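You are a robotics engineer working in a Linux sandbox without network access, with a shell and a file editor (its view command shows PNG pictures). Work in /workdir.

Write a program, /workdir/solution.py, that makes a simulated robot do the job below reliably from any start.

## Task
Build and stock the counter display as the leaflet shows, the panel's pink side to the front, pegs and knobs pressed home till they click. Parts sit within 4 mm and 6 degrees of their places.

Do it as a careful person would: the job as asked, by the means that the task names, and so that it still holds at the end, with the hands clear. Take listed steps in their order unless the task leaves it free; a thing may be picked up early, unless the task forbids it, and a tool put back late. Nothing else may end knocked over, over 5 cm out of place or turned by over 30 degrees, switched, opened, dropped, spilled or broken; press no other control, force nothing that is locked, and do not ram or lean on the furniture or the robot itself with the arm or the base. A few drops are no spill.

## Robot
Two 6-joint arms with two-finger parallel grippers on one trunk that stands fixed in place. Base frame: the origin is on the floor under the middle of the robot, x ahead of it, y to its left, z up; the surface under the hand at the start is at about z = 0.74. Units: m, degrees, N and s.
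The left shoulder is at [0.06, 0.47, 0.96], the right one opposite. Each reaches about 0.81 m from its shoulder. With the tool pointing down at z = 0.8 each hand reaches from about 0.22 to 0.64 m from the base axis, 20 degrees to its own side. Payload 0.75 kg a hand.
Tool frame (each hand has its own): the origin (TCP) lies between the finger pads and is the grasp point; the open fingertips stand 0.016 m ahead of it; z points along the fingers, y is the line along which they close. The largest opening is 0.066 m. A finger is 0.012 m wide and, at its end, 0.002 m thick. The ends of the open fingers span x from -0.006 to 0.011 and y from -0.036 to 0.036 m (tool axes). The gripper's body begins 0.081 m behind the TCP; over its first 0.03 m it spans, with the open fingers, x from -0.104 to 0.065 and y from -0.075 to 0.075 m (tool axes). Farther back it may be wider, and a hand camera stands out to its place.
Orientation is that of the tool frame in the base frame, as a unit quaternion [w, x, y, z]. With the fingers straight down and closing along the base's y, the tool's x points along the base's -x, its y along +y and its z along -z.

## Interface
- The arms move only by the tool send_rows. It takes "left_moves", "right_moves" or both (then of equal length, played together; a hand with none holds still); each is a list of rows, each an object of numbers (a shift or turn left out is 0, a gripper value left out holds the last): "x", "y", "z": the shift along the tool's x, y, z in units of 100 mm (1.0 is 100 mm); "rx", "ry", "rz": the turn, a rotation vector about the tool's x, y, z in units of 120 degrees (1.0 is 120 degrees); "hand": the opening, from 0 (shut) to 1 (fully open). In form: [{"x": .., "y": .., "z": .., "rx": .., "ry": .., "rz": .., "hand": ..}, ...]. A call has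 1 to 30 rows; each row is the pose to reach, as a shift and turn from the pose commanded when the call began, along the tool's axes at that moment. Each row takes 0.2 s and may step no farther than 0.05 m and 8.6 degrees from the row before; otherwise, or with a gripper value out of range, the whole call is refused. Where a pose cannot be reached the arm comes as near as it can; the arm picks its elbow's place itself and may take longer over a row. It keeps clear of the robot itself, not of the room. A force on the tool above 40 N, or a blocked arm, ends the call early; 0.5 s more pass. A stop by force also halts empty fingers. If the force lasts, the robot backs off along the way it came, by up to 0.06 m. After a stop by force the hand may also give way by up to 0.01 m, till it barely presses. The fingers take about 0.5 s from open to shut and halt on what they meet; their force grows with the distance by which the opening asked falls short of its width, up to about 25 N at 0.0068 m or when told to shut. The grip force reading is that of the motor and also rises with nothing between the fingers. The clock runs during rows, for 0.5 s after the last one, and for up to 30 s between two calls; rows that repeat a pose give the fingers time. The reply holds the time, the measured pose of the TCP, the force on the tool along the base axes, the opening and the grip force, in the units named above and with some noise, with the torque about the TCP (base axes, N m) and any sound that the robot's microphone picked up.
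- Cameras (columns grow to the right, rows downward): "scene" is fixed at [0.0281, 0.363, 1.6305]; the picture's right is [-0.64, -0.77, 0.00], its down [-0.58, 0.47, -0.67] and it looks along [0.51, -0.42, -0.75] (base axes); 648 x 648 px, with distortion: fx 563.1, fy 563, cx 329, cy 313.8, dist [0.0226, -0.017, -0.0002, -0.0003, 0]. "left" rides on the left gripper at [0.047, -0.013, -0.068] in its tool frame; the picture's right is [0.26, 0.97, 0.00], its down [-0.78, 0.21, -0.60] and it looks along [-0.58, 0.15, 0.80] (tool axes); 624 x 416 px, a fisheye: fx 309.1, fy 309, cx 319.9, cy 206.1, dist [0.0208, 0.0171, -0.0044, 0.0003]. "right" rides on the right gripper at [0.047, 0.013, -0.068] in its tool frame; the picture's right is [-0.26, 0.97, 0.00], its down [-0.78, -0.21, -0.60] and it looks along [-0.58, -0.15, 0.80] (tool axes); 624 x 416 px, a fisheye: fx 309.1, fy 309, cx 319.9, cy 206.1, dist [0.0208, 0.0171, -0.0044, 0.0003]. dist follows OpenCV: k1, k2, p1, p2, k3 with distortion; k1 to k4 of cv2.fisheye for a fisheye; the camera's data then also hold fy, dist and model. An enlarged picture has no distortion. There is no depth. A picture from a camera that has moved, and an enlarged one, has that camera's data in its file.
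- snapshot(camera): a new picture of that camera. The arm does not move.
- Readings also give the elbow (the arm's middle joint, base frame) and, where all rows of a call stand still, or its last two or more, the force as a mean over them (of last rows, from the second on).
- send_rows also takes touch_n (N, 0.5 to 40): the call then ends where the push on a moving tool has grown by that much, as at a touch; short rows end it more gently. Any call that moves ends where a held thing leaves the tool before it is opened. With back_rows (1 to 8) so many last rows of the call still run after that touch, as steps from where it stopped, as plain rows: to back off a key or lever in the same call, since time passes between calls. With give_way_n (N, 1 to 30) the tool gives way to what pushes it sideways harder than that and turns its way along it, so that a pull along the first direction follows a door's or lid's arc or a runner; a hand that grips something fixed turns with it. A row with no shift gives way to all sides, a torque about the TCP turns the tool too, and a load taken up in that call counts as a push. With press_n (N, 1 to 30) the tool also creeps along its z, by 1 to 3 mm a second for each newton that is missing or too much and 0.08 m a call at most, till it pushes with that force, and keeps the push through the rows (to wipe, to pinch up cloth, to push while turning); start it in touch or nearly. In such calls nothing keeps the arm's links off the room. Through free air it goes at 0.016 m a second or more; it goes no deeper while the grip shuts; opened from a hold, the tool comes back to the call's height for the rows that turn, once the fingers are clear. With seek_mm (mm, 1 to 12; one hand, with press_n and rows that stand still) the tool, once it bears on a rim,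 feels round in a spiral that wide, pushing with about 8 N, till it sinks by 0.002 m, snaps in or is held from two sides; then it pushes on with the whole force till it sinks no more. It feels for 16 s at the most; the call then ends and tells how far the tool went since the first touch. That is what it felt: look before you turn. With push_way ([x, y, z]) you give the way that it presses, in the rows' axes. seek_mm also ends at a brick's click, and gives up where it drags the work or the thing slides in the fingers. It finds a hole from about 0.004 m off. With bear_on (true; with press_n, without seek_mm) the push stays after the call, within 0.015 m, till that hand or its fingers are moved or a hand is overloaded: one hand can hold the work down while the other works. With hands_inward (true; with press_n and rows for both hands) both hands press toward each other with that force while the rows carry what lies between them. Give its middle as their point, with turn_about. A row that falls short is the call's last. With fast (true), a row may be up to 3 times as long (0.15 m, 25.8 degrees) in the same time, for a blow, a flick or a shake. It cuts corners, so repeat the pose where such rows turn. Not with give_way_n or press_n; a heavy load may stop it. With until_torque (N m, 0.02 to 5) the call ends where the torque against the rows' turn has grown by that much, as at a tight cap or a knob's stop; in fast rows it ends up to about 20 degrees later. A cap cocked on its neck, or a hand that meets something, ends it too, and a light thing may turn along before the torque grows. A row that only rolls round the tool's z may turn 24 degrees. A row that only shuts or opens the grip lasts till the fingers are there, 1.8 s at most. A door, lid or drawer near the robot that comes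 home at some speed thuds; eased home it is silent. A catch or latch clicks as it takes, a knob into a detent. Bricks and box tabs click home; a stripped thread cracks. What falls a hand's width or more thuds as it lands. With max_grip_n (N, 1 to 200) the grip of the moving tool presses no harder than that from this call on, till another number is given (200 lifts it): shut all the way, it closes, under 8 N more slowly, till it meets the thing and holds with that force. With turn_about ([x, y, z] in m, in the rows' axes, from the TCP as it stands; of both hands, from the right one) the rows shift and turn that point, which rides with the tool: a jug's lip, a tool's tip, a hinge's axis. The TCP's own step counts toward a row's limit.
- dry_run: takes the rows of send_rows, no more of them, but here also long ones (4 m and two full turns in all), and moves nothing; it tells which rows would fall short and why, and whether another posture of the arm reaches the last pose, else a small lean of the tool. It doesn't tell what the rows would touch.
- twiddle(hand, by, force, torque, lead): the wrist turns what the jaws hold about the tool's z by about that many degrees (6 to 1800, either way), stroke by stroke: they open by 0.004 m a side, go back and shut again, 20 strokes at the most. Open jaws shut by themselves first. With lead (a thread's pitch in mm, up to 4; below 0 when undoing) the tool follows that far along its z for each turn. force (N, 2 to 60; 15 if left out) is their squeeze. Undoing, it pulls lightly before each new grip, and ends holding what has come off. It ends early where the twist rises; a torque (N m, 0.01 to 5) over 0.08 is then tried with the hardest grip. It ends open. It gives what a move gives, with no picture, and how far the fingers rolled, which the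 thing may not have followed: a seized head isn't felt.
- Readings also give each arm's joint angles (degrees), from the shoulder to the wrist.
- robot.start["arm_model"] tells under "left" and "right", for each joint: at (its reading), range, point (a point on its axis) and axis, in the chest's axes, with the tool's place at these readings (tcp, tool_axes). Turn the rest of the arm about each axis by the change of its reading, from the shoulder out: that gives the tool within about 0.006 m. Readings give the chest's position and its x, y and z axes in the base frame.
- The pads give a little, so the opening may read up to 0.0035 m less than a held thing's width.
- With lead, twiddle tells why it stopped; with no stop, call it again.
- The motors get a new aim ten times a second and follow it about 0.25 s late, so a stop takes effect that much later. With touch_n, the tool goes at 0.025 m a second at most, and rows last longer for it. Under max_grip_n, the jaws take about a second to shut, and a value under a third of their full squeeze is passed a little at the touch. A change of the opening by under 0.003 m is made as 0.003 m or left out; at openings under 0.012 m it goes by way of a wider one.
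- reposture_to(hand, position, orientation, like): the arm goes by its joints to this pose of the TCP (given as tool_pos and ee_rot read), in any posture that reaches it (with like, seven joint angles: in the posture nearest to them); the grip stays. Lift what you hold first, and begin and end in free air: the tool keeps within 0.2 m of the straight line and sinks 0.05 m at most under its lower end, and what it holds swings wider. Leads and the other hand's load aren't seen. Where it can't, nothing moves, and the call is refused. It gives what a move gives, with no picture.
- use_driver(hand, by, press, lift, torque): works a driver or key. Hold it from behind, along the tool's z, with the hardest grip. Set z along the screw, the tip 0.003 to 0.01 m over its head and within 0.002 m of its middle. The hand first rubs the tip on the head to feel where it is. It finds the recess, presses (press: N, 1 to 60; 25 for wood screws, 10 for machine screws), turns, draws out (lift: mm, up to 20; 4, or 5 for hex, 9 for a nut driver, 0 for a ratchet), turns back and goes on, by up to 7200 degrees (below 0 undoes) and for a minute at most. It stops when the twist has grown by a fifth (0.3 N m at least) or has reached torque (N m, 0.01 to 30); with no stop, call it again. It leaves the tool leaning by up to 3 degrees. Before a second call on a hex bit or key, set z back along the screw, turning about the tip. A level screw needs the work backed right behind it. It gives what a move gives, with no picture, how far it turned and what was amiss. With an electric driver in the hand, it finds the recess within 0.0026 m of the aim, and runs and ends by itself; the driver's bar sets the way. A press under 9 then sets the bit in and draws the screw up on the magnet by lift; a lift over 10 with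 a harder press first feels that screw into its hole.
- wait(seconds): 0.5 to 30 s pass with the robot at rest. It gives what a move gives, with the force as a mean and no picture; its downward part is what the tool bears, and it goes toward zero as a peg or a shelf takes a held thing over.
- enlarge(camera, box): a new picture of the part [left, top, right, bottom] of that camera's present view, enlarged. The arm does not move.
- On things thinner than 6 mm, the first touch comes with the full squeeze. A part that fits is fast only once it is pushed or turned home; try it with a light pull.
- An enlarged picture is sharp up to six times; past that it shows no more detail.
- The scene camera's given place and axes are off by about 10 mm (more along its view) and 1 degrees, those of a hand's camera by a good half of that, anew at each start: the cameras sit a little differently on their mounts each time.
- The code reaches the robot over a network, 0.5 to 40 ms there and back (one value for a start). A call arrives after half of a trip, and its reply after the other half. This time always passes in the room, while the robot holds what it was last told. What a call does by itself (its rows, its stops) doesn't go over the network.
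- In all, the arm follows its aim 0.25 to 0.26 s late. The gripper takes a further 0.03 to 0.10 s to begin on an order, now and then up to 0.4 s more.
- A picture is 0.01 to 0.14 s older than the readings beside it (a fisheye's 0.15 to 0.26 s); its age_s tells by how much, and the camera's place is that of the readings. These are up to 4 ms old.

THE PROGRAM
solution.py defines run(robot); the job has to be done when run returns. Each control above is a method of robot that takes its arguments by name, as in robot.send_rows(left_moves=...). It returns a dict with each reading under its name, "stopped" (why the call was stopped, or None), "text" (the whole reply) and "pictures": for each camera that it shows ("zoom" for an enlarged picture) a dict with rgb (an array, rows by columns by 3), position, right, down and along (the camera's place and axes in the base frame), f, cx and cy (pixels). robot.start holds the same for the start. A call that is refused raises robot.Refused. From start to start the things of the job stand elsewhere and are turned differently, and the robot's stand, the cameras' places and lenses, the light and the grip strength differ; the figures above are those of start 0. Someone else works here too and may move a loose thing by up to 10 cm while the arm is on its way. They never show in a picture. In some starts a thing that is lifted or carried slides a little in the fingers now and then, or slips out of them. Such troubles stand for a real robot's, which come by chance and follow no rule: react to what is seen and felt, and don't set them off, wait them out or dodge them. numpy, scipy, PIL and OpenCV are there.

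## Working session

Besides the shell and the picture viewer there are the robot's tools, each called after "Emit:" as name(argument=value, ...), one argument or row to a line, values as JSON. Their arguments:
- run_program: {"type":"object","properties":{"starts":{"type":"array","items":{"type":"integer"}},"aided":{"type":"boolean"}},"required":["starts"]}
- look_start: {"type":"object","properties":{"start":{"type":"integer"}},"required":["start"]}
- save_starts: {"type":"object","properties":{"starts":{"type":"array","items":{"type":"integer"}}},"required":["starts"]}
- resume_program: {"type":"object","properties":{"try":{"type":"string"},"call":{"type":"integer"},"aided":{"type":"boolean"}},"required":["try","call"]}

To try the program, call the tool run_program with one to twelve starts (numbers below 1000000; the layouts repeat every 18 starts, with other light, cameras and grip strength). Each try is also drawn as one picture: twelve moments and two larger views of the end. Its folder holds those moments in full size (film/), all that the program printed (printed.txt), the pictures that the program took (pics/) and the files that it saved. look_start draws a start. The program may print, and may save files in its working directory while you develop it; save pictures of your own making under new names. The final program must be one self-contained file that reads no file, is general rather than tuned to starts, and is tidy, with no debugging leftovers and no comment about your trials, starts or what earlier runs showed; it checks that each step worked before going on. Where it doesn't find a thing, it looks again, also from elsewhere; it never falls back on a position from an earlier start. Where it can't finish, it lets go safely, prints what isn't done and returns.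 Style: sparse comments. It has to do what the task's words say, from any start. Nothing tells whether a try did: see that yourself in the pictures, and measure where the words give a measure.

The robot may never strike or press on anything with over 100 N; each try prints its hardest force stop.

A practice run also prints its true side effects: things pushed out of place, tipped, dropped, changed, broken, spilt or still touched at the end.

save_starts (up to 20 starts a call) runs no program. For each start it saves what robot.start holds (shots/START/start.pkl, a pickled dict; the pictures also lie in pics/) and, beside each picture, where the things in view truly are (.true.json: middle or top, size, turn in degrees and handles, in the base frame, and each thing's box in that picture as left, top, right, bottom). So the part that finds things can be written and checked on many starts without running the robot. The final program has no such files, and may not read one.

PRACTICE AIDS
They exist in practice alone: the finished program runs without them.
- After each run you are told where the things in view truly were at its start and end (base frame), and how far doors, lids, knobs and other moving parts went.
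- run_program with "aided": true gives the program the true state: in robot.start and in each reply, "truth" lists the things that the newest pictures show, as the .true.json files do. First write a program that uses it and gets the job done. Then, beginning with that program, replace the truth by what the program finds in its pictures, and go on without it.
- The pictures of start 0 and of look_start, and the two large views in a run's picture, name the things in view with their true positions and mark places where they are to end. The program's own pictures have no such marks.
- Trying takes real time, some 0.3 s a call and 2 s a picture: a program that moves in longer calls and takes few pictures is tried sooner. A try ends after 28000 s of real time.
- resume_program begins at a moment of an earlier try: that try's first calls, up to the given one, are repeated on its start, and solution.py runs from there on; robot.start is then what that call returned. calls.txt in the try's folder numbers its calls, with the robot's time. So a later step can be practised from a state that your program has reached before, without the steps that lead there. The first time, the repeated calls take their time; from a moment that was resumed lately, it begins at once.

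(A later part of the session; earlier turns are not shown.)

Emit:
run_program(
  starts=[52,53,54,57,55,58,63,65,67,68,70,72],
)

```text
start 52: the program ran to its end; ended at 1590 s after 920 calls; force stops 3, the hardest at 40 N; side effects: none; picture: runs/071_start52/film.png
truly, at the start (base frame, m): display base middle [0.557, -0.015, 0.757], turned -89.0 degrees; grooved post middle [0.555, 0.33, 0.854], turned -180.0 degrees; grooved post middle [0.555, 0.26, 0.854], turned -180.0 degrees; pink peg panel middle [0.746, 0.25, 0.81], turned -90.0 degrees; header sign middle [0.695, 0.25, 0.769], turned -90.0 degrees; red hair tie card middle [0.625, -0.392, 0.784], turned -90.0 degrees; yellow hair tie card middle [0.565, -0.308, 0.784], turned -90.0 degrees; blue hair tie card middle [0.625, -0.308, 0.784], turned -90.0 degrees; purple hair tie card middle [0.565, -0.392, 0.784], turned -90.0 degrees; black elastics tub middle [0.428, 0.07, 0.761], turned -54.0 degrees; orange elastics tub middle [0.351, 0.0, 0.761], turned 4.0 degrees; green elastics tub middle [0.345, -0.297, 0.761], turned -43.0 degrees; pink post knob middle [0.446, 0.381, 0.752], turned -178.0 degrees; pink post knob middle [0.456, 0.18, 0.752], turned -132.0 degrees; display peg middle [0.466, -0.281, 0.761], turned -90.0 degrees; display peg middle [0.466, -0.327, 0.761], turned -90.0 degrees
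truly, at the end (base frame, m): display base middle [0.337, 0.012, 0.757], turned -88.0 degrees; grooved post middle [0.379, 0.156, 0.859], turned -87.0 degrees; grooved post middle [0.392, -0.128, 0.858], turned 93.0 degrees; pink peg panel middle [0.385, 0.015, 0.84], turned -87.0 degrees; header sign middle [0.385, 0.013, 0.931], turned -87.0 degrees; red hair tie card middle [0.354, 0.106, 0.857], turned -86.0 degrees; yellow hair tie card middle [0.356, 0.045, 0.858], turned -87.0 degrees; blue hair tie card middle [0.361, -0.016, 0.857], turned -87.0 degrees; purple hair tie card middle [0.363, -0.079, 0.857], turned -86.0 degrees; black elastics tub middle [0.295, 0.084, 0.783], turned -122.0 degrees; orange elastics tub middle [0.297, 0.009, 0.783], turned -15.0 degrees; green elastics tub middle [0.301, -0.065, 0.783], turned 8.0 degrees; pink post knob middle [0.379, 0.159, 0.973], turned 122.0 degrees; pink post knob middle [0.392, -0.131, 0.973], turned -92.0 degrees; display peg middle [0.356, 0.107, 0.887], turned -84.0 degrees; display peg middle [0.359, 0.045, 0.888], turned -88.0 degrees
True

start 53: the program ran to its end; ended at 1877 s after 1092 calls; force stops 9, the hardest at 40 N; side effects: none; picture: runs/071_start53/film.png
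truly, at the start (base frame, m): display base middle [0.581, -0.085, 0.757], turned -90.0 degrees; grooved post middle [0.555, 0.28, 0.854], turned -180.0 degrees; grooved post middle [0.555, 0.21, 0.854], turned -180.0 degrees; pink peg panel middle [0.746, 0.2, 0.81], turned -90.0 degrees; header sign middle [0.695, 0.2, 0.769], turned -90.0 degrees; red hair tie card middle [0.625, -0.442, 0.784], turned -90.0 degrees; yellow hair tie card middle [0.565, -0.358, 0.784], turned -90.0 degrees; blue hair tie card middle [0.625, -0.358, 0.784], turned -90.0 degrees; purple hair tie card middle [0.565, -0.442, 0.784], turned -90.0 degrees; black elastics tub middle [0.723, -0.232, 0.761], turned -128.0 degrees; orange elastics tub middle [0.36, -0.067, 0.761], turned -84.0 degrees; green elastics tub middle [0.376, 0.312, 0.761], turned 134.0 degrees; pink post knob middle [0.46, 0.248, 0.76], turned -90.0 degrees; pink post knob middle [0.444, 0.077, 0.752], turned 52.0 degrees; display peg middle [0.466, -0.331, 0.761], turned -90.0 degrees; display peg middle [0.466, -0.377, 0.761], turned -90.0 degrees
truly, at the end (base frame, m): display base middle [0.345, 0.008, 0.757], turned -88.0 degrees; grooved post middle [0.387, 0.152, 0.859], turned -88.0 degrees; grooved post middle [0.398, -0.133, 0.859], turned 92.0 degrees; pink peg panel middle [0.393, 0.012, 0.84], turned -88.0 degrees; header sign middle [0.392, 0.007, 0.931], turned -88.0 degrees; red hair tie card middle [0.363, 0.104, 0.858], turned -86.0 degrees; yellow hair tie card middle [0.365, 0.041, 0.857], turned -86.0 degrees; blue hair tie card middle [0.368, -0.021, 0.858], turned -87.0 degrees; purple hair tie card middle [0.369, -0.082, 0.857], turned -86.0 degrees; black elastics tub middle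 [0.302, 0.082, 0.783], turned -97.0 degrees; orange elastics tub middle [0.304, 0.006, 0.783], turned -174.0 degrees; green elastics tub middle [0.306, -0.069, 0.783], turned 85.0 degrees; pink post knob middle [0.387, 0.155, 0.973], turned -65.0 degrees; pink post knob middle [0.398, -0.136, 0.973], turned -98.0 degrees; display peg middle [0.364, 0.104, 0.888], turned -87.0 degrees; display peg middle [0.366, 0.042, 0.887], turned -87.0 degrees
True

start 54: the program ran to its end; ended at 955 s after 530 calls; force stops 2, the hardest at 40 N; side effects: show panel is still touched; picture: runs/071_start54/film.png
truly, at the start (base frame, m): display base middle [0.605, -0.134, 0.757], turned -91.0 degrees; grooved post middle [0.555, 0.28, 0.854], turned -180.0 degrees; grooved post middle [0.555, 0.21, 0.854], turned -180.0 degrees; pink peg panel middle [0.746, 0.2, 0.81], turned -90.0 degrees; header sign middle [0.695, 0.2, 0.769], turned -90.0 degrees; red hair tie card middle [0.625, -0.442, 0.784], turned -90.0 degrees; yellow hair tie card middle [0.565, -0.358, 0.784], turned -90.0 degrees; blue hair tie card middle [0.625, -0.358, 0.784], turned -90.0 degrees; purple hair tie card middle [0.565, -0.442, 0.784], turned -90.0 degrees; black elastics tub middle [0.466, 0.053, 0.761], turned 86.0 degrees; orange elastics tub middle [0.322, -0.303, 0.761], turned 94.0 degrees; green elastics tub middle [0.43, -0.168, 0.761], turned 79.0 degrees; pink post knob middle [0.505, 0.294, 0.752], turned -87.0 degrees; pink post knob middle [0.532, 0.142, 0.754], turned 82.0 degrees; display peg middle [0.466, -0.331, 0.761], turned -90.0 degrees; display peg middle [0.466, -0.377, 0.761], turned -90.0 degrees
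truly, at the end (base frame, m): display base middle [0.299, 0.049, 0.757], turned -90.0 degrees; grooved post middle [0.348, 0.19, 0.858], turned -90.0 degrees; grooved post middle [0.348, -0.094, 0.859], turned 90.0 degrees; pink peg panel middle [0.349, 0.047, 1.022], turned -89.0 degrees; header sign middle [0.695, 0.2, 0.769], turned -90.0 degrees; red hair tie card middle [0.625, -0.442, 0.784], turned -90.0 degrees; yellow hair tie card middle [0.565, -0.358, 0.784], turned -90.0 degrees; blue hair tie card middle [0.625, -0.358, 0.784], turned -90.0 degrees; purple hair tie card middle [0.565, -0.442, 0.784], turned -90.0 degrees; black elastics tub middle [0.31, 0.263, 0.761], turned 68.0 degrees; orange elastics tub middle [0.322, -0.303, 0.761], turned 94.0 degrees; green elastics tub middle [0.263, -0.355, 0.761], turned -7.0 degrees; pink post knob middle [0.507, 0.294, 0.752], turned -93.0 degrees; pink post knob middle [0.389, 0.284, 0.752], turned 58.0 degrees; display peg middle [0.466, -0.331, 0.761], turned -90.0 degrees; display peg middle [0.466, -0.377, 0.761], turned -90.0 degrees
FAILED panel lib.Trouble: given up after 5 tries
False

start 57: the program ran to its end; ended at 1711 s after 1004 calls; force stops 1, the hardest at 40 N; side effects: none; picture: runs/071_start57/film.png
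truly, at the start (base frame, m): display base middle [0.566, -0.106, 0.757], turned -87.0 degrees; grooved post middle [0.555, 0.28, 0.854], turned -180.0 degrees; grooved post middle [0.555, 0.21, 0.854], turned -180.0 degrees; pink peg panel middle [0.746, 0.2, 0.81], turned -90.0 degrees; header sign middle [0.695, 0.2, 0.769], turned -90.0 degrees; red hair tie card middle [0.625, -0.442, 0.784], turned -90.0 degrees; yellow hair tie card middle [0.565, -0.358, 0.784], turned -90.0 degrees; blue hair tie card middle [0.625, -0.358, 0.784], turned -90.0 degrees; purple hair tie card middle [0.565, -0.442, 0.784], turned -90.0 degrees; black elastics tub middle [0.41, -0.153, 0.761], turned 78.0 degrees; orange elastics tub middle [0.589, 0.129, 0.761], turned -105.0 degrees; green elastics tub middle [0.328, -0.154, 0.761], turned -139.0 degrees; pink post knob middle [0.46, 0.248, 0.76], turned -90.0 degrees; pink post knob middle [0.361, 0.002, 0.752], turned 44.0 degrees; display peg middle [0.466, -0.331, 0.761], turned -90.0 degrees; display peg middle [0.466, -0.377, 0.761], turned -90.0 degrees
truly, at the end (base frame, m): display base middle [0.342, 0.013, 0.757], turned -86.0 degrees; grooved post middle [0.381, 0.158, 0.859], turned -86.0 degrees; grooved post middle [0.399, -0.126, 0.858], turned 93.0 degrees; pink peg panel middle [0.39, 0.017, 0.84], turned -86.0 degrees; header sign middle [0.39, 0.016, 0.931], turned -87.0 degrees; red hair tie card middle [0.356, 0.108, 0.857], turned -86.0 degrees; yellow hair tie card middle [0.36, 0.046, 0.858], turned -84.0 degrees; blue hair tie card middle [0.366, -0.016, 0.858], turned -85.0 degrees; purple hair tie card middle [0.37, -0.078, 0.856], turned -84.0 degrees; black elastics tub middle [0.297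, 0.086, 0.783], turned -93.0 degrees; orange elastics tub middle [0.302, 0.01, 0.783], turned -48.0 degrees; green elastics tub middle [0.308, -0.064, 0.783], turned -67.0 degrees; pink post knob middle [0.38, 0.161, 0.973], turned -54.0 degrees; pink post knob middle [0.399, -0.129, 0.973], turned 78.0 degrees; display peg middle [0.359, 0.108, 0.887], turned -84.0 degrees; display peg middle [0.363, 0.047, 0.888], turned -86.0 degrees
True

start 55: the program ran to its end; ended at 1607 s after 946 calls; force stops 1, the hardest at 40 N; side effects: none; picture: runs/071_start55/film.png
truly, at the start (base frame, m): display base middle [0.576, -0.11, 0.757], turned -88.0 degrees; grooved post middle [0.555, 0.28, 0.854], turned -180.0 degrees; grooved post middle [0.555, 0.21, 0.854], turned -180.0 degrees; pink peg panel middle [0.746, 0.2, 0.81], turned -90.0 degrees; header sign middle [0.695, 0.2, 0.769], turned -90.0 degrees; red hair tie card middle [0.625, -0.442, 0.784], turned -90.0 degrees; yellow hair tie card middle [0.565, -0.358, 0.784], turned -90.0 degrees; blue hair tie card middle [0.625, -0.358, 0.784], turned -90.0 degrees; purple hair tie card middle [0.565, -0.442, 0.784], turned -90.0 degrees; black elastics tub middle [0.281, -0.274, 0.761], turned -179.0 degrees; orange elastics tub middle [0.363, -0.17, 0.761], turned -69.0 degrees; green elastics tub middle [0.403, -0.005, 0.761], turned -31.0 degrees; pink post knob middle [0.474, 0.348, 0.754], turned -40.0 degrees; pink post knob middle [0.522, 0.101, 0.752], turned 23.0 degrees; display peg middle [0.466, -0.331, 0.761], turned -90.0 degrees; display peg middle [0.466, -0.377, 0.761], turned -90.0 degrees
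truly, at the end (base frame, m): display base middle [0.339, 0.006, 0.757], turned -89.0 degrees; grooved post middle [0.384, 0.149, 0.859], turned -89.0 degrees; grooved post middle [0.391, -0.135, 0.858], turned 91.0 degrees; pink peg panel middle [0.387, 0.008, 0.84], turned -89.0 degrees; header sign middle [0.387, 0.006, 0.931], turned -89.0 degrees; red hair tie card middle [0.359, 0.101, 0.857], turned -86.0 degrees; yellow hair tie card middle [0.361, 0.039, 0.858], turned -87.0 degrees; blue hair tie card middle [0.362, -0.024, 0.857], turned -88.0 degrees; purple hair tie card middle [0.363, -0.085, 0.857], turned -88.0 degrees; black elastics tub middle [0.297, 0.08, 0.783], turned -69.0 degrees; orange elastics tub middle [0.299, 0.005, 0.783], turned 103.0 degrees; green elastics tub middle [0.301, -0.071, 0.783], turned 21.0 degrees; pink post knob middle [0.384, 0.152, 0.973], turned 63.0 degrees; pink post knob middle [0.391, -0.138, 0.973], turned -35.0 degrees; display peg middle [0.36, 0.101, 0.887], turned -87.0 degrees; display peg middle [0.362, 0.039, 0.888], turned -88.0 degrees
True

start 58: the program ran to its end; ended at 1720 s after 1009 calls; force stops 3, the hardest at 40 N; side effects: none; picture: runs/071_start58/film.png
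truly, at the start (base frame, m): display base middle [0.416, -0.096, 0.757], turned 19.0 degrees; grooved post middle [0.555, 0.28, 0.854], turned -180.0 degrees; grooved post middle [0.555, 0.21, 0.854], turned -180.0 degrees; pink peg panel middle [0.746, 0.2, 0.81], turned -90.0 degrees; header sign middle [0.695, 0.2, 0.769], turned -90.0 degrees; red hair tie card middle [0.625, -0.442, 0.784], turned -90.0 degrees; yellow hair tie card middle [0.565, -0.358, 0.784], turned -90.0 degrees; blue hair tie card middle [0.625, -0.358, 0.784], turned -90.0 degrees; purple hair tie card middle [0.565, -0.442, 0.784], turned -90.0 degrees; black elastics tub middle [0.659, -0.135, 0.761], turned -161.0 degrees; orange elastics tub middle [0.388, 0.1, 0.761], turned 110.0 degrees; green elastics tub middle [0.541, 0.079, 0.761], turned -23.0 degrees; pink post knob middle [0.479, 0.28, 0.756], turned -3.0 degrees; pink post knob middle [0.45, 0.068, 0.752], turned -13.0 degrees; display peg middle [0.466, -0.331, 0.761], turned -90.0 degrees; display peg middle [0.466, -0.377, 0.761], turned -90.0 degrees
truly, at the end (base frame, m): display base middle [0.345, 0.012, 0.757], turned -88.0 degrees; grooved post middle [0.388, 0.156, 0.858], turned -88.0 degrees; grooved post middle [0.398, -0.129, 0.858], turned 92.0 degrees; pink peg panel middle [0.393, 0.014, 0.84], turned -88.0 degrees; header sign middle [0.393, 0.014, 0.931], turned -88.0 degrees; red hair tie card middle [0.363, 0.106, 0.857], turned -87.0 degrees; yellow hair tie card middle [0.366, 0.044, 0.858], turned -87.0 degrees; blue hair tie card middle [0.367, -0.018, 0.858], turned -87.0 degrees; purple hair tie card middle [0.368, -0.08, 0.857], turned -87.0 degrees; black elastics tub middle [0.302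, 0.084, 0.783], turned -148.0 degrees; orange elastics tub middle [0.304, 0.01, 0.783], turned -119.0 degrees; green elastics tub middle [0.307, -0.064, 0.783], turned -3.0 degrees; pink post knob middle [0.388, 0.159, 0.973], turned -50.0 degrees; pink post knob middle [0.398, -0.132, 0.973], turned -9.0 degrees; display peg middle [0.364, 0.106, 0.887], turned -86.0 degrees; display peg middle [0.367, 0.044, 0.888], turned -88.0 degrees
True

start 63: the program ran to its end; ended at 1885 s after 1076 calls; force stops 5, the hardest at 40 N; side effects: none; picture: runs/071_start63/film.png
truly, at the start (base frame, m): display base middle [0.64, -0.129, 0.757], turned 98.0 degrees; grooved post middle [0.555, 0.28, 0.854], turned -180.0 degrees; grooved post middle [0.555, 0.21, 0.854], turned -180.0 degrees; pink peg panel middle [0.746, 0.2, 0.81], turned -90.0 degrees; header sign middle [0.695, 0.2, 0.769], turned -90.0 degrees; red hair tie card middle [0.625, -0.442, 0.784], turned -90.0 degrees; yellow hair tie card middle [0.565, -0.358, 0.784], turned -90.0 degrees; blue hair tie card middle [0.625, -0.358, 0.784], turned -90.0 degrees; purple hair tie card middle [0.565, -0.442, 0.784], turned -90.0 degrees; black elastics tub middle [0.516, 0.097, 0.761], turned -58.0 degrees; orange elastics tub middle [0.503, -0.26, 0.761], turned -177.0 degrees; green elastics tub middle [0.375, -0.324, 0.761], turned 89.0 degrees; pink post knob middle [0.402, 0.293, 0.752], turned 83.0 degrees; pink post knob middle [0.458, 0.104, 0.752], turned -138.0 degrees; display peg middle [0.466, -0.331, 0.761], turned -90.0 degrees; display peg middle [0.466, -0.377, 0.761], turned -90.0 degrees
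truly, at the end (base frame, m): display base middle [0.341, 0.013, 0.757], turned -86.0 degrees; grooved post middle [0.379, 0.158, 0.859], turned -86.0 degrees; grooved post middle [0.399, -0.126, 0.858], turned 94.0 degrees; pink peg panel middle [0.389, 0.018, 0.84], turned -86.0 degrees; header sign middle [0.389, 0.017, 0.931], turned -86.0 degrees; red hair tie card middle [0.359, 0.109, 0.858], turned -84.0 degrees; yellow hair tie card middle [0.36, 0.047, 0.858], turned -84.0 degrees; blue hair tie card middle [0.365, -0.016, 0.857], turned -85.0 degrees; purple hair tie card middle [0.369, -0.077, 0.857], turned -85.0 degrees; black elastics tub middle [0.297, 0.086, 0.783], turned -164.0 degrees; orange elastics tub middle [0.302, 0.009, 0.783], turned 76.0 degrees; green elastics tub middle [0.308, -0.065, 0.783], turned 99.0 degrees; pink post knob middle [0.379, 0.161, 0.973], turned 122.0 degrees; pink post knob middle [0.4, -0.129, 0.973], turned 117.0 degrees; display peg middle [0.357, 0.109, 0.888], turned -85.0 degrees; display peg middle [0.362, 0.047, 0.888], turned -85.0 degrees
True

start 65: the program ran to its end; ended at 1751 s after 1050 calls; force stops 0; side effects: none; picture: runs/071_start65/film.png
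truly, at the start (base frame, m): display base middle [0.354, -0.033, 0.757], turned -180.0 degrees; grooved post middle [0.555, 0.28, 0.854], turned -180.0 degrees; grooved post middle [0.555, 0.21, 0.854], turned -180.0 degrees; pink peg panel middle [0.746, 0.2, 0.81], turned -90.0 degrees; header sign middle [0.695, 0.2, 0.769], turned -90.0 degrees; red hair tie card middle [0.625, -0.442, 0.784], turned -90.0 degrees; yellow hair tie card middle [0.565, -0.358, 0.784], turned -90.0 degrees; blue hair tie card middle [0.625, -0.358, 0.784], turned -90.0 degrees; purple hair tie card middle [0.565, -0.442, 0.784], turned -90.0 degrees; black elastics tub middle [0.362, 0.131, 0.761], turned 100.0 degrees; orange elastics tub middle [0.392, -0.16, 0.761], turned 13.0 degrees; green elastics tub middle [0.615, 0.18, 0.761], turned 121.0 degrees; pink post knob middle [0.504, 0.343, 0.754], turned 42.0 degrees; pink post knob middle [0.464, 0.235, 0.76], turned 71.0 degrees; display peg middle [0.466, -0.331, 0.761], turned -90.0 degrees; display peg middle [0.466, -0.377, 0.761], turned -90.0 degrees
truly, at the end (base frame, m): display base middle [0.345, 0.013, 0.757], turned -91.0 degrees; grooved post middle [0.395, 0.154, 0.859], turned -91.0 degrees; grooved post middle [0.39, -0.13, 0.858], turned 88.0 degrees; pink peg panel middle [0.393, 0.014, 0.84], turned -91.0 degrees; header sign middle [0.392, 0.011, 0.931], turned -91.0 degrees; red hair tie card middle [0.368, 0.107, 0.858], turned -89.0 degrees; yellow hair tie card middle [0.367, 0.045, 0.857], turned -89.0 degrees; blue hair tie card middle [0.365, -0.017, 0.857], turned -90.0 degrees; purple hair tie card middle [0.364, -0.079, 0.857], turned -91.0 degrees; black elastics tub middle [0.307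, 0.088, 0.783], turned 71.0 degrees; orange elastics tub middle [0.305, 0.014, 0.783], turned 41.0 degrees; green elastics tub middle [0.303, -0.062, 0.783], turned 110.0 degrees; pink post knob middle [0.395, 0.157, 0.973], turned -90.0 degrees; pink post knob middle [0.39, -0.133, 0.973], turned 77.0 degrees; display peg middle [0.369, 0.107, 0.888], turned -90.0 degrees; display peg middle [0.368, 0.045, 0.887], turned -88.0 degrees
True

start 67: the program ran to its end; ended at 1733 s after 988 calls; force stops 0; side effects: none; picture: runs/071_start67/film.png
truly, at the start (base frame, m): display base middle [0.547, -0.081, 0.757], turned -74.0 degrees; grooved post middle [0.555, 0.28, 0.854], turned -180.0 degrees; grooved post middle [0.555, 0.21, 0.854], turned -180.0 degrees; pink peg panel middle [0.746, 0.2, 0.81], turned -90.0 degrees; header sign middle [0.695, 0.2, 0.769], turned -90.0 degrees; red hair tie card middle [0.625, -0.442, 0.784], turned -90.0 degrees; yellow hair tie card middle [0.565, -0.358, 0.784], turned -90.0 degrees; blue hair tie card middle [0.625, -0.358, 0.784], turned -90.0 degrees; purple hair tie card middle [0.565, -0.442, 0.784], turned -90.0 degrees; black elastics tub middle [0.348, -0.373, 0.761], turned 83.0 degrees; orange elastics tub middle [0.344, -0.209, 0.761], turned -3.0 degrees; green elastics tub middle [0.358, -0.065, 0.761], turned -90.0 degrees; pink post knob middle [0.378, 0.301, 0.752], turned -71.0 degrees; pink post knob middle [0.443, 0.202, 0.76], turned 103.0 degrees; display peg middle [0.466, -0.331, 0.761], turned -90.0 degrees; display peg middle [0.466, -0.377, 0.761], turned -90.0 degrees
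truly, at the end (base frame, m): display base middle [0.344, 0.009, 0.757], turned -89.0 degrees; grooved post middle [0.388, 0.153, 0.859], turned -89.0 degrees; grooved post middle [0.395, -0.131, 0.858], turned 91.0 degrees; pink peg panel middle [0.391, 0.012, 0.84], turned -89.0 degrees; header sign middle [0.391, 0.012, 0.931], turned -89.0 degrees; red hair tie card middle [0.363, 0.104, 0.857], turned -88.0 degrees; yellow hair tie card middle [0.362, 0.043, 0.857], turned -88.0 degrees; blue hair tie card middle [0.364, -0.019, 0.857], turned -88.0 degrees; purple hair tie card middle [0.366, -0.082, 0.856], turned -88.0 degrees; black elastics tub middle [0.302, 0.082, 0.783], turned 174.0 degrees; orange elastics tub middle [0.304, 0.008, 0.783], turned 48.0 degrees; green elastics tub middle [0.306, -0.066, 0.783], turned 141.0 degrees; pink post knob middle [0.388, 0.156, 0.973], turned -46.0 degrees; pink post knob middle [0.395, -0.134, 0.973], turned -66.0 degrees; display peg middle [0.364, 0.105, 0.887], turned -87.0 degrees; display peg middle [0.365, 0.043, 0.887], turned -89.0 degrees
True

start 68: the program ran to its end; ended at 1720 s after 1034 calls; force stops 3, the hardest at 40 N; side effects: none; picture: runs/071_start68/film.png
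truly, at the start (base frame, m): display base middle [0.579, -0.111, 0.757], turned -82.0 degrees; grooved post middle [0.555, 0.28, 0.854], turned -180.0 degrees; grooved post middle [0.555, 0.21, 0.854], turned -180.0 degrees; pink peg panel middle [0.746, 0.2, 0.81], turned -90.0 degrees; header sign middle [0.695, 0.2, 0.769], turned -90.0 degrees; red hair tie card middle [0.625, -0.442, 0.784], turned -90.0 degrees; yellow hair tie card middle [0.565, -0.358, 0.784], turned -90.0 degrees; blue hair tie card middle [0.625, -0.358, 0.784], turned -90.0 degrees; purple hair tie card middle [0.565, -0.442, 0.784], turned -90.0 degrees; black elastics tub middle [0.321, -0.28, 0.761], turned 92.0 degrees; orange elastics tub middle [0.714, -0.351, 0.761], turned -6.0 degrees; green elastics tub middle [0.338, 0.09, 0.761], turned 44.0 degrees; pink post knob middle [0.466, 0.296, 0.755], turned -70.0 degrees; pink post knob middle [0.589, 0.118, 0.752], turned 162.0 degrees; display peg middle [0.466, -0.331, 0.761], turned -90.0 degrees; display peg middle [0.466, -0.377, 0.761], turned -90.0 degrees
truly, at the end (base frame, m): display base middle [0.337, 0.016, 0.757], turned -88.0 degrees; grooved post middle [0.379, 0.16, 0.859], turned -88.0 degrees; grooved post middle [0.391, -0.125, 0.858], turned 92.0 degrees; pink peg panel middle [0.385, 0.017, 0.84], turned -88.0 degrees; header sign middle [0.384, 0.017, 0.931], turned -88.0 degrees; red hair tie card middle [0.353, 0.109, 0.856], turned -86.0 degrees; yellow hair tie card middle [0.355, 0.047, 0.857], turned -87.0 degrees; blue hair tie card middle [0.359, -0.016, 0.856], turned -86.0 degrees; purple hair tie card middle [0.359, -0.077, 0.857], turned -86.0 degrees; black elastics tub middle [0.294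, 0.089, 0.783], turned 166.0 degrees; orange elastics tub middle [0.296, 0.015, 0.783], turned 26.0 degrees; green elastics tub middle [0.3, -0.062, 0.783], turned 175.0 degrees; pink post knob middle [0.378, 0.163, 0.973], turned 129.0 degrees; pink post knob middle [0.391, -0.128, 0.973], turned 115.0 degrees; display peg middle [0.355, 0.109, 0.886], turned -84.0 degrees; display peg middle [0.358, 0.047, 0.887], turned -87.0 degrees
True

start 70: the program ran to its end; ended at 1318 s after 615 calls; force stops 0; side effects: none; picture: runs/071_start70/film.png
truly, at the start (base frame, m): display base middle [0.557, -0.015, 0.757], turned -89.0 degrees; grooved post middle [0.555, 0.33, 0.854], turned -180.0 degrees; grooved post middle [0.555, 0.26, 0.854], turned -180.0 degrees; pink peg panel middle [0.746, 0.25, 0.81], turned -90.0 degrees; header sign middle [0.695, 0.25, 0.769], turned -90.0 degrees; red hair tie card middle [0.625, -0.392, 0.784], turned -90.0 degrees; yellow hair tie card middle [0.565, -0.308, 0.784], turned -90.0 degrees; blue hair tie card middle [0.625, -0.308, 0.784], turned -90.0 degrees; purple hair tie card middle [0.565, -0.392, 0.784], turned -90.0 degrees; black elastics tub middle [0.428, 0.07, 0.761], turned -54.0 degrees; orange elastics tub middle [0.351, 0.0, 0.761], turned 4.0 degrees; green elastics tub middle [0.345, -0.297, 0.761], turned -43.0 degrees; pink post knob middle [0.446, 0.381, 0.752], turned -178.0 degrees; pink post knob middle [0.456, 0.18, 0.752], turned -132.0 degrees; display peg middle [0.466, -0.281, 0.761], turned -90.0 degrees; display peg middle [0.466, -0.327, 0.761], turned -90.0 degrees
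truly, at the end (base frame, m): display base middle [0.341, 0.014, 0.757], turned -85.0 degrees; grooved post middle [0.377, 0.16, 0.858], turned -86.0 degrees; grooved post middle [0.4, -0.124, 0.858], turned 95.0 degrees; pink peg panel middle [0.388, 0.019, 0.84], turned -85.0 degrees; header sign middle [0.695, 0.25, 0.769], turned -90.0 degrees; red hair tie card middle [0.625, -0.392, 0.784], turned -90.0 degrees; yellow hair tie card middle [0.565, -0.308, 0.784], turned -90.0 degrees; blue hair tie card middle [0.625, -0.308, 0.784], turned -90.0 degrees; purple hair tie card middle [0.565, -0.392, 0.784], turned -90.0 degrees; black elastics tub middle [0.376, 0.258, 0.761], turned 140.0 degrees; orange elastics tub middle [0.336, 0.356, 0.761], turned 88.0 degrees; green elastics tub middle [0.345, -0.297, 0.761], turned -43.0 degrees; pink post knob middle [0.446, 0.381, 0.752], turned -178.0 degrees; pink post knob middle [0.295, 0.278, 0.752], turned -48.0 degrees; display peg middle [0.466, -0.281, 0.761], turned -90.0 degrees; display peg middle [0.466, -0.327, 0.761], turned -90.0 degrees
FAILED panel lib.Trouble: given up after 5 tries
False

start 72: the program ran to its end; ended at 1854 s after 1050 calls; force stops 5, the hardest at 40 N; side effects: none; picture: runs/071_start72/film.png
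truly, at the start (base frame, m): display base middle [0.605, -0.134, 0.757], turned -91.0 degrees; grooved post middle [0.555, 0.28, 0.854], turned -180.0 degrees; grooved post middle [0.555, 0.21, 0.854], turned -180.0 degrees; pink peg panel middle [0.746, 0.2, 0.81], turned -90.0 degrees; header sign middle [0.695, 0.2, 0.769], turned -90.0 degrees; red hair tie card middle [0.625, -0.442, 0.784], turned -90.0 degrees; yellow hair tie card middle [0.565, -0.358, 0.784], turned -90.0 degrees; blue hair tie card middle [0.625, -0.358, 0.784], turned -90.0 degrees; purple hair tie card middle [0.565, -0.442, 0.784], turned -90.0 degrees; black elastics tub middle [0.466, 0.053, 0.761], turned 86.0 degrees; orange elastics tub middle [0.322, -0.303, 0.761], turned 94.0 degrees; green elastics tub middle [0.43, -0.168, 0.761], turned 79.0 degrees; pink post knob middle [0.505, 0.294, 0.752], turned -87.0 degrees; pink post knob middle [0.532, 0.142, 0.754], turned 82.0 degrees; display peg middle [0.466, -0.331, 0.761], turned -90.0 degrees; display peg middle [0.466, -0.377, 0.761], turned -90.0 degrees
truly, at the end (base frame, m): display base middle [0.335, 0.013, 0.757], turned -88.0 degrees; grooved post middle [0.378, 0.156, 0.859], turned -88.0 degrees; grooved post middle [0.387, -0.128, 0.858], turned 92.0 degrees; pink peg panel middle [0.382, 0.015, 0.84], turned -88.0 degrees; header sign middle [0.382, 0.015, 0.931], turned -88.0 degrees; red hair tie card middle [0.352, 0.107, 0.858], turned -86.0 degrees; yellow hair tie card middle [0.355, 0.045, 0.857], turned -88.0 degrees; blue hair tie card middle [0.357, -0.018, 0.857], turned -87.0 degrees; purple hair tie card middle [0.358, -0.079, 0.858], turned -87.0 degrees; black elastics tub middle [0.293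, 0.085, 0.783], turned -130.0 degrees; orange elastics tub middle [0.295, 0.013, 0.783], turned 169.0 degrees; green elastics tub middle [0.297, -0.062, 0.783], turned 165.0 degrees; pink post knob middle [0.378, 0.159, 0.973], turned -112.0 degrees; pink post knob middle [0.387, -0.131, 0.973], turned -67.0 degrees; display peg middle [0.355, 0.107, 0.888], turned -87.0 degrees; display peg middle [0.356, 0.045, 0.887], turned -87.0 degrees
True
```

```bash
cd /workdir; ./st 071 14 | cut -c1-260
```

```text
== runs/071_start52 True | STEP drawingback t=1583.0 06:00:34 calls 920
#247 {'left': 1} [0.734, 0.2504, 0.8749] F[-20.7, 4.9, 0.3] w0.0105 g24.9 stops so far: 1, the hardest at 40 N stopped in row 1 (left hand): the force on the tool passed its limit at 40 N 
#252 {'left': 1} [0.7296, 0.2511, 0.8818] F[-1.7, 1.0, 0.0] w0.0088 g25.2 stops so far: 2, the hardest at 40 N stopped in row 1 (left hand): the force on the tool passed its limit at 40 N 
#705 {'left': 1} [0.6846, 0.2571, 0.8056] F[-20.9, 4.7, 0.7] w0.0053 g25.0 stops so far: 3, the hardest at 40 N stopped in row 1 (left hand): the force on the tool passed its limit at 40 N 
== runs/071_start53 True | STEP drawingback t=1869.5 06:04:34 calls 1092
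   panel: the panel is not where it was
   peg1: the peg does not click
   header: the header does not go in
   greentub: the green tub is not where it was
#101 {'right': 7} [0.2825, 0.0064, 0.7775] F[-0.5, 3.1, 0.4] w0.0133 g33.0 stops so far: 1, the hardest at 40 N stopped in row 6 (right hand): the force on the tool passed its limit at 40 N 
#244 {'left': 1} [0.7364, 0.207, 0.8825] F[-25.9, 6.8, -0.7] w0.0105 g33.3 stops so far: 2, the hardest at 40 N stopped in row 1 (left hand): the force on the tool passed its limit at 40 N 
#247 {'left': 1} [0.736, 0.2063, 0.8829] F[-27.2, 7.7, -1.3] w0.0105 g32.9 stops so far: 3, the hardest at 40 N stopped in row 1 (left hand): the force on the tool passed its limit at 40 N 
#250 {'left': 1} [0.7337, 0.2055, 0.8876] F[-2.9, 1.3, 0.1] w0.0099 g32.3 stops so far: 4, the hardest at 40 N stopped in row 1 (left hand): the force on the tool passed its limit at 40 N 
#251 {'left': 1} [0.7291, 0.2059, 0.8856] F[-10.6, 3.2, -0.6] w0.0088 g33.2 stops so far: 5, the hardest at 40 N stopped in row 1 (left hand): the force on the tool passed its limit at 40 N 
#252 {'left': 2} [0.7281, 0.2058, 0.885] F[-24.9, 6.9, -1.0] w0.0088 g33.0 stops so far: 6, the hardest at 40 N stopped in row 2 (left hand): the force on the tool passed its limit at 40 N 
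#256 {'left': 1} [0.7257, 0.208, 0.8911] F[-6.2, 1.8, 0.3] w0.0082 g33.1 stops so far: 7, the hardest at 40 N stopped in row 1 (left hand): the force on the tool passed its limit at 40 N 
#258 {'left': 1} [0.7237, 0.2106, 0.89] F[-11.6, 3.1, -1.3] w0.0075 g32.7 stops so far: 8, the hardest at 40 N stopped in row 1 (left hand): the force on the tool passed its limit at 40 N 
#259 {'left': 2} [0.7293, 0.2117, 0.9255] F[-15.9, 2.7, -2.8] w0.0 g25.5 stops so far: 8, the hardest at 40 N stopped in row 2 (left hand): the held thing left the tool; the commanded pose is now the measured o
#343 {'right': 2} [0.4568, -0.3319, 0.7734] F[-0.5, -0.1, -4.6] w0.0241 g0.7 stops so far: 9, the hardest at 40 N stopped in row 2 (right hand): the force on the tool passed its limit at 40 N 
== runs/071_start54 False | STEP panel t=549.8 05:42:35 calls 530
   panel: the panel is not where it was
   panel: the panel is not home
   panel: the panel is not home
   panel: the panel is not home
   panel: the panel does not go in
   panel: lib.Trouble: given up after 5 tries
#253 {'left': 1} [0.7306, 0.194, 0.8768] F[-4.5, 1.4, 0.6] w0.0101 g32.8 stops so far: 1, the hardest at 40 N stopped in row 1 (left hand): the force on the tool passed its limit at 40 N 
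#257 {'left': 1} [0.73, 0.1942, 0.8779] F[-5.3, 2.1, -0.1] w0.0101 g32.9 stops so far: 2, the hardest at 40 N stopped in row 1 (left hand): the force on the tool passed its limit at 40 N 
#258 {'left': 2} [0.7366, 0.2013, 0.92] F[-3.8, 0.6, -1.1] w0.0 g25.5 stops so far: 2, the hardest at 40 N stopped in row 2 (left hand): the held thing left the tool; the commanded pose is now the measured one
== runs/071_start55 True | STEP drawingback t=1600.1 05:59:41 calls 946
#242 {'left': 1} [0.7332, 0.2113, 0.8911] F[-30.5, 7.5, -0.5] w0.0094 g32.8 stops so far: 1, the hardest at 40 N stopped in row 1 (left hand): the force on the tool passed its limit at 40 N 
== runs/071_start57 True | STEP drawingback t=1703.8 06:02:33 calls 1004
   header: the header is not home
#721 {'left': 1} [0.6876, 0.2241, 0.8215] F[-8.5, 2.4, -0.4] w0.0053 g25.4 stops so far: 1, the hardest at 40 N stopped in row 1 (left hand): the force on the tool passed its limit at 40 N 
== runs/071_start58 True | STEP drawingback t=1713.2 06:02:20 calls 1009
   blacktub: the black tub is not where it was
#299 {'left': 1} [0.733, 0.2032, 0.8811] F[-28.0, 9.4, 0.2] w0.0101 g32.8 stops so far: 1, the hardest at 40 N stopped in row 1 (left hand): the force on the tool passed its limit at 40 N 
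#301 {'left': 1} [0.734, 0.2031, 0.8817] F[-27.7, 7.6, 0.1] w0.0102 g32.9 stops so far: 2, the hardest at 40 N stopped in row 1 (left hand): the force on the tool passed its limit at 40 N 
#309 {'left': 1} [0.7169, 0.2141, 0.905] F[-29.1, 6.9, -2.8] w0.0043 g33.1 stops so far: 3, the hardest at 40 N stopped in row 1 (left hand): the force on the tool passed its limit at 40 N 
#896 {'right': 8} [0.3472, -0.5332, 0.8185] F[-0.4, -0.9, -0.2] w0.0 g24.2 stops so far: 3, the hardest at 40 N stopped in row 8 (right hand): the held thing left the tool; the commanded pose is now the measure
== runs/071_start63 True | STEP drawingback t=1877.5 06:07:24 calls 1076
   placingthebase: the base is not where it was
   peg1: the peg does not click
#206 {'right': 5} [0.2598, 0.0191, 0.7756] F[-0.6, 0.0, -1.2] w0.0169 g26.0 stops so far: 1, the hardest at 40 N stopped in row 4 (right hand): the force on the tool passed its limit at 40 N 
#334 {'left': 1} [0.7126, 0.2115, 0.8941] F[-25.0, 5.8, -2.6] w0.0061 g25.1 stops so far: 2, the hardest at 40 N stopped in row 1 (left hand): the force on the tool passed its limit at 40 N 
#335 {'left': 1} [0.7142, 0.2114, 0.8947] F[-7.7, 2.1, -1.1] w0.0065 g26.6 stops so far: 3, the hardest at 40 N stopped in row 1 (left hand): the force on the tool passed its limit at 40 N 
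#872 {'left': 1} [0.6871, 0.2111, 0.804] F[-17.8, 4.2, 0.6] w0.0059 g25.9 stops so far: 4, the hardest at 40 N stopped in row 1 (left hand): the force on the tool passed its limit at 40 N 
#876 {'left': 1} [0.6887, 0.2109, 0.8088] F[6.1, -1.6, -0.2] w0.0063 g25.8 stops so far: 5, the hardest at 40 N stopped in row 1 (left hand): the force on the tool passed its limit at 40 N 
== runs/071_start65 True | STEP drawingback t=1742.9 06:02:42 calls 1050
   placingthebase: the black tub is not where it was
   peg2: the fingers missed the peg
   header: the header does not go in
== runs/071_start67 True | STEP drawingback t=1725.9 06:01:44 calls 988
   placingthebase: the orange tub is not where it was
   panel: the panel is not where it was
   redcard: the red card is not where it was
   header: the header is not where it was
#241 {'left': 2} [0.7358, 0.2122, 0.9034] F[-21.7, 6.3, -0.5] w0.0 g23.3 stopped in row 1 (left hand): the held thing left the tool; the commanded pose is now the measured one
#755 {'left': 1} [0.7007, 0.2169, 0.8204] F[-5.2, 0.8, 1.1] w0.0 g23.8 stopped in row 1 (left hand): the held thing left the tool; the commanded pose is now the measured one
== runs/071_start68 True | STEP drawingback t=1712.5 06:01:41 calls 1034
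   peg2: the peg does not click
#285 {'left': 1} [0.7299, 0.1896, 0.876] F[-8.7, 2.1, -0.3] w0.011 g27.6 stops so far: 1, the hardest at 40 N stopped in row 1 (left hand): the force on the tool passed its limit at 40 N 
#803 {'left': 1} [0.6849, 0.2175, 0.7958] F[-4.7, 2.0, 1.5] w0.0068 g27.8 stops so far: 2, the hardest at 40 N stopped in row 1 (left hand): the force on the tool passed its limit at 40 N 
#804 {'left': 1} [0.6837, 0.2175, 0.7953] F[-3.1, 1.7, 1.7] w0.0065 g28.2 stops so far: 3, the hardest at 40 N stopped in row 1 (left hand): the force on the tool passed its limit at 40 N 
== runs/071_start70 False | STEP panel t=494.7 05:39:06 calls 615
   panel: the panel is not where it was
   panel: missing: ['panel']
   panel: missing: ['panel']
   panel: missing: ['panel']
   panel: missing: ['panel']
   panel: missing: ['panel']
   panel: not found: panel
   panel: missing: ['panel']
   panel: missing: ['panel']
   panel: missing: ['panel']
   panel: missing: ['panel']
   panel: missing: ['panel']
   panel: not found: panel
   panel: missing: ['panel']
   panel: missing: ['panel']
   panel: missing: ['panel']
   panel: missing: ['panel']
   panel: missing: ['panel']
   panel: not found: panel
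   panel: missing: ['panel']
   panel: missing: ['panel']
   panel: missing: ['panel']
   panel: missing: ['panel']
   panel: missing: ['panel']
   panel: not found: panel
   panel: lib.Trouble: given up after 5 tries
#261 {'left': 11} [0.3872, 0.0278, 1.007] F[-1.8, 1.1, -1.7] w0.0 g18.8 heard: thud stopped in row 8 (left hand): the held thing left the tool; the commanded pose is now the measured one
== runs/071_start72 True | STEP drawingback t=1846.8 06:06:59 calls 1050
   blacktub: the black tub is not where it was
   blacktub: the black tub is not where it was
   greentub: the green tub is not where it was
#700 {'left': 1} [0.6856, 0.2138, 0.791] F[-3.5, 1.7, 1.9] w0.0061 g28.3 stops so far: 1, the hardest at 40 N stopped in row 1 (left hand): the force on the tool passed its limit at 40 N 
#701 {'left': 2} [0.686, 0.2137, 0.7909] F[-4.3, 2.3, 2.6] w0.0065 g28.1 stops so far: 2, the hardest at 40 N stopped in row 2 (left hand): the force on the tool passed its limit at 40 N 
#706 {'left': 1} [0.6857, 0.2138, 0.7925] F[-3.2, 1.3, 1.4] w0.0065 g27.9 stops so far: 3, the hardest at 40 N stopped in row 1 (left hand): the force on the tool passed its limit at 40 N 
#708 {'left': 1} [0.6856, 0.214, 0.7926] F[-3.3, 1.9, 2.8] w0.0061 g27.7 stops so far: 4, the hardest at 40 N stopped in row 1 (left hand): the force on the tool passed its limit at 40 N 
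#711 {'left': 1} [0.6903, 0.2142, 0.808] F[-1.1, 1.5, 4.6] w0.0041 g28.0 stops so far: 5, the hardest at 40 N stopped in row 1 (left hand): the force on the tool passed its limit at 40 N 
#895 {'left': 14} [0.2841, 0.1359, 0.917] F[-0.9, 4.5, -1.7] w0.0 g21.2 stops so far: 5, the hardest at 40 N stopped in row 5 (left hand): the held thing left the tool; the commanded pose is now the measured on
#998 {'right': 30} [0.2813, -0.2703, 0.8721] F[1.4, 0.4, 0.8] w0.0 g20.1 stops so far: 5, the hardest at 40 N stopped in row 5 (right hand): the held thing left the tool; the commanded pose is now the measured 
```

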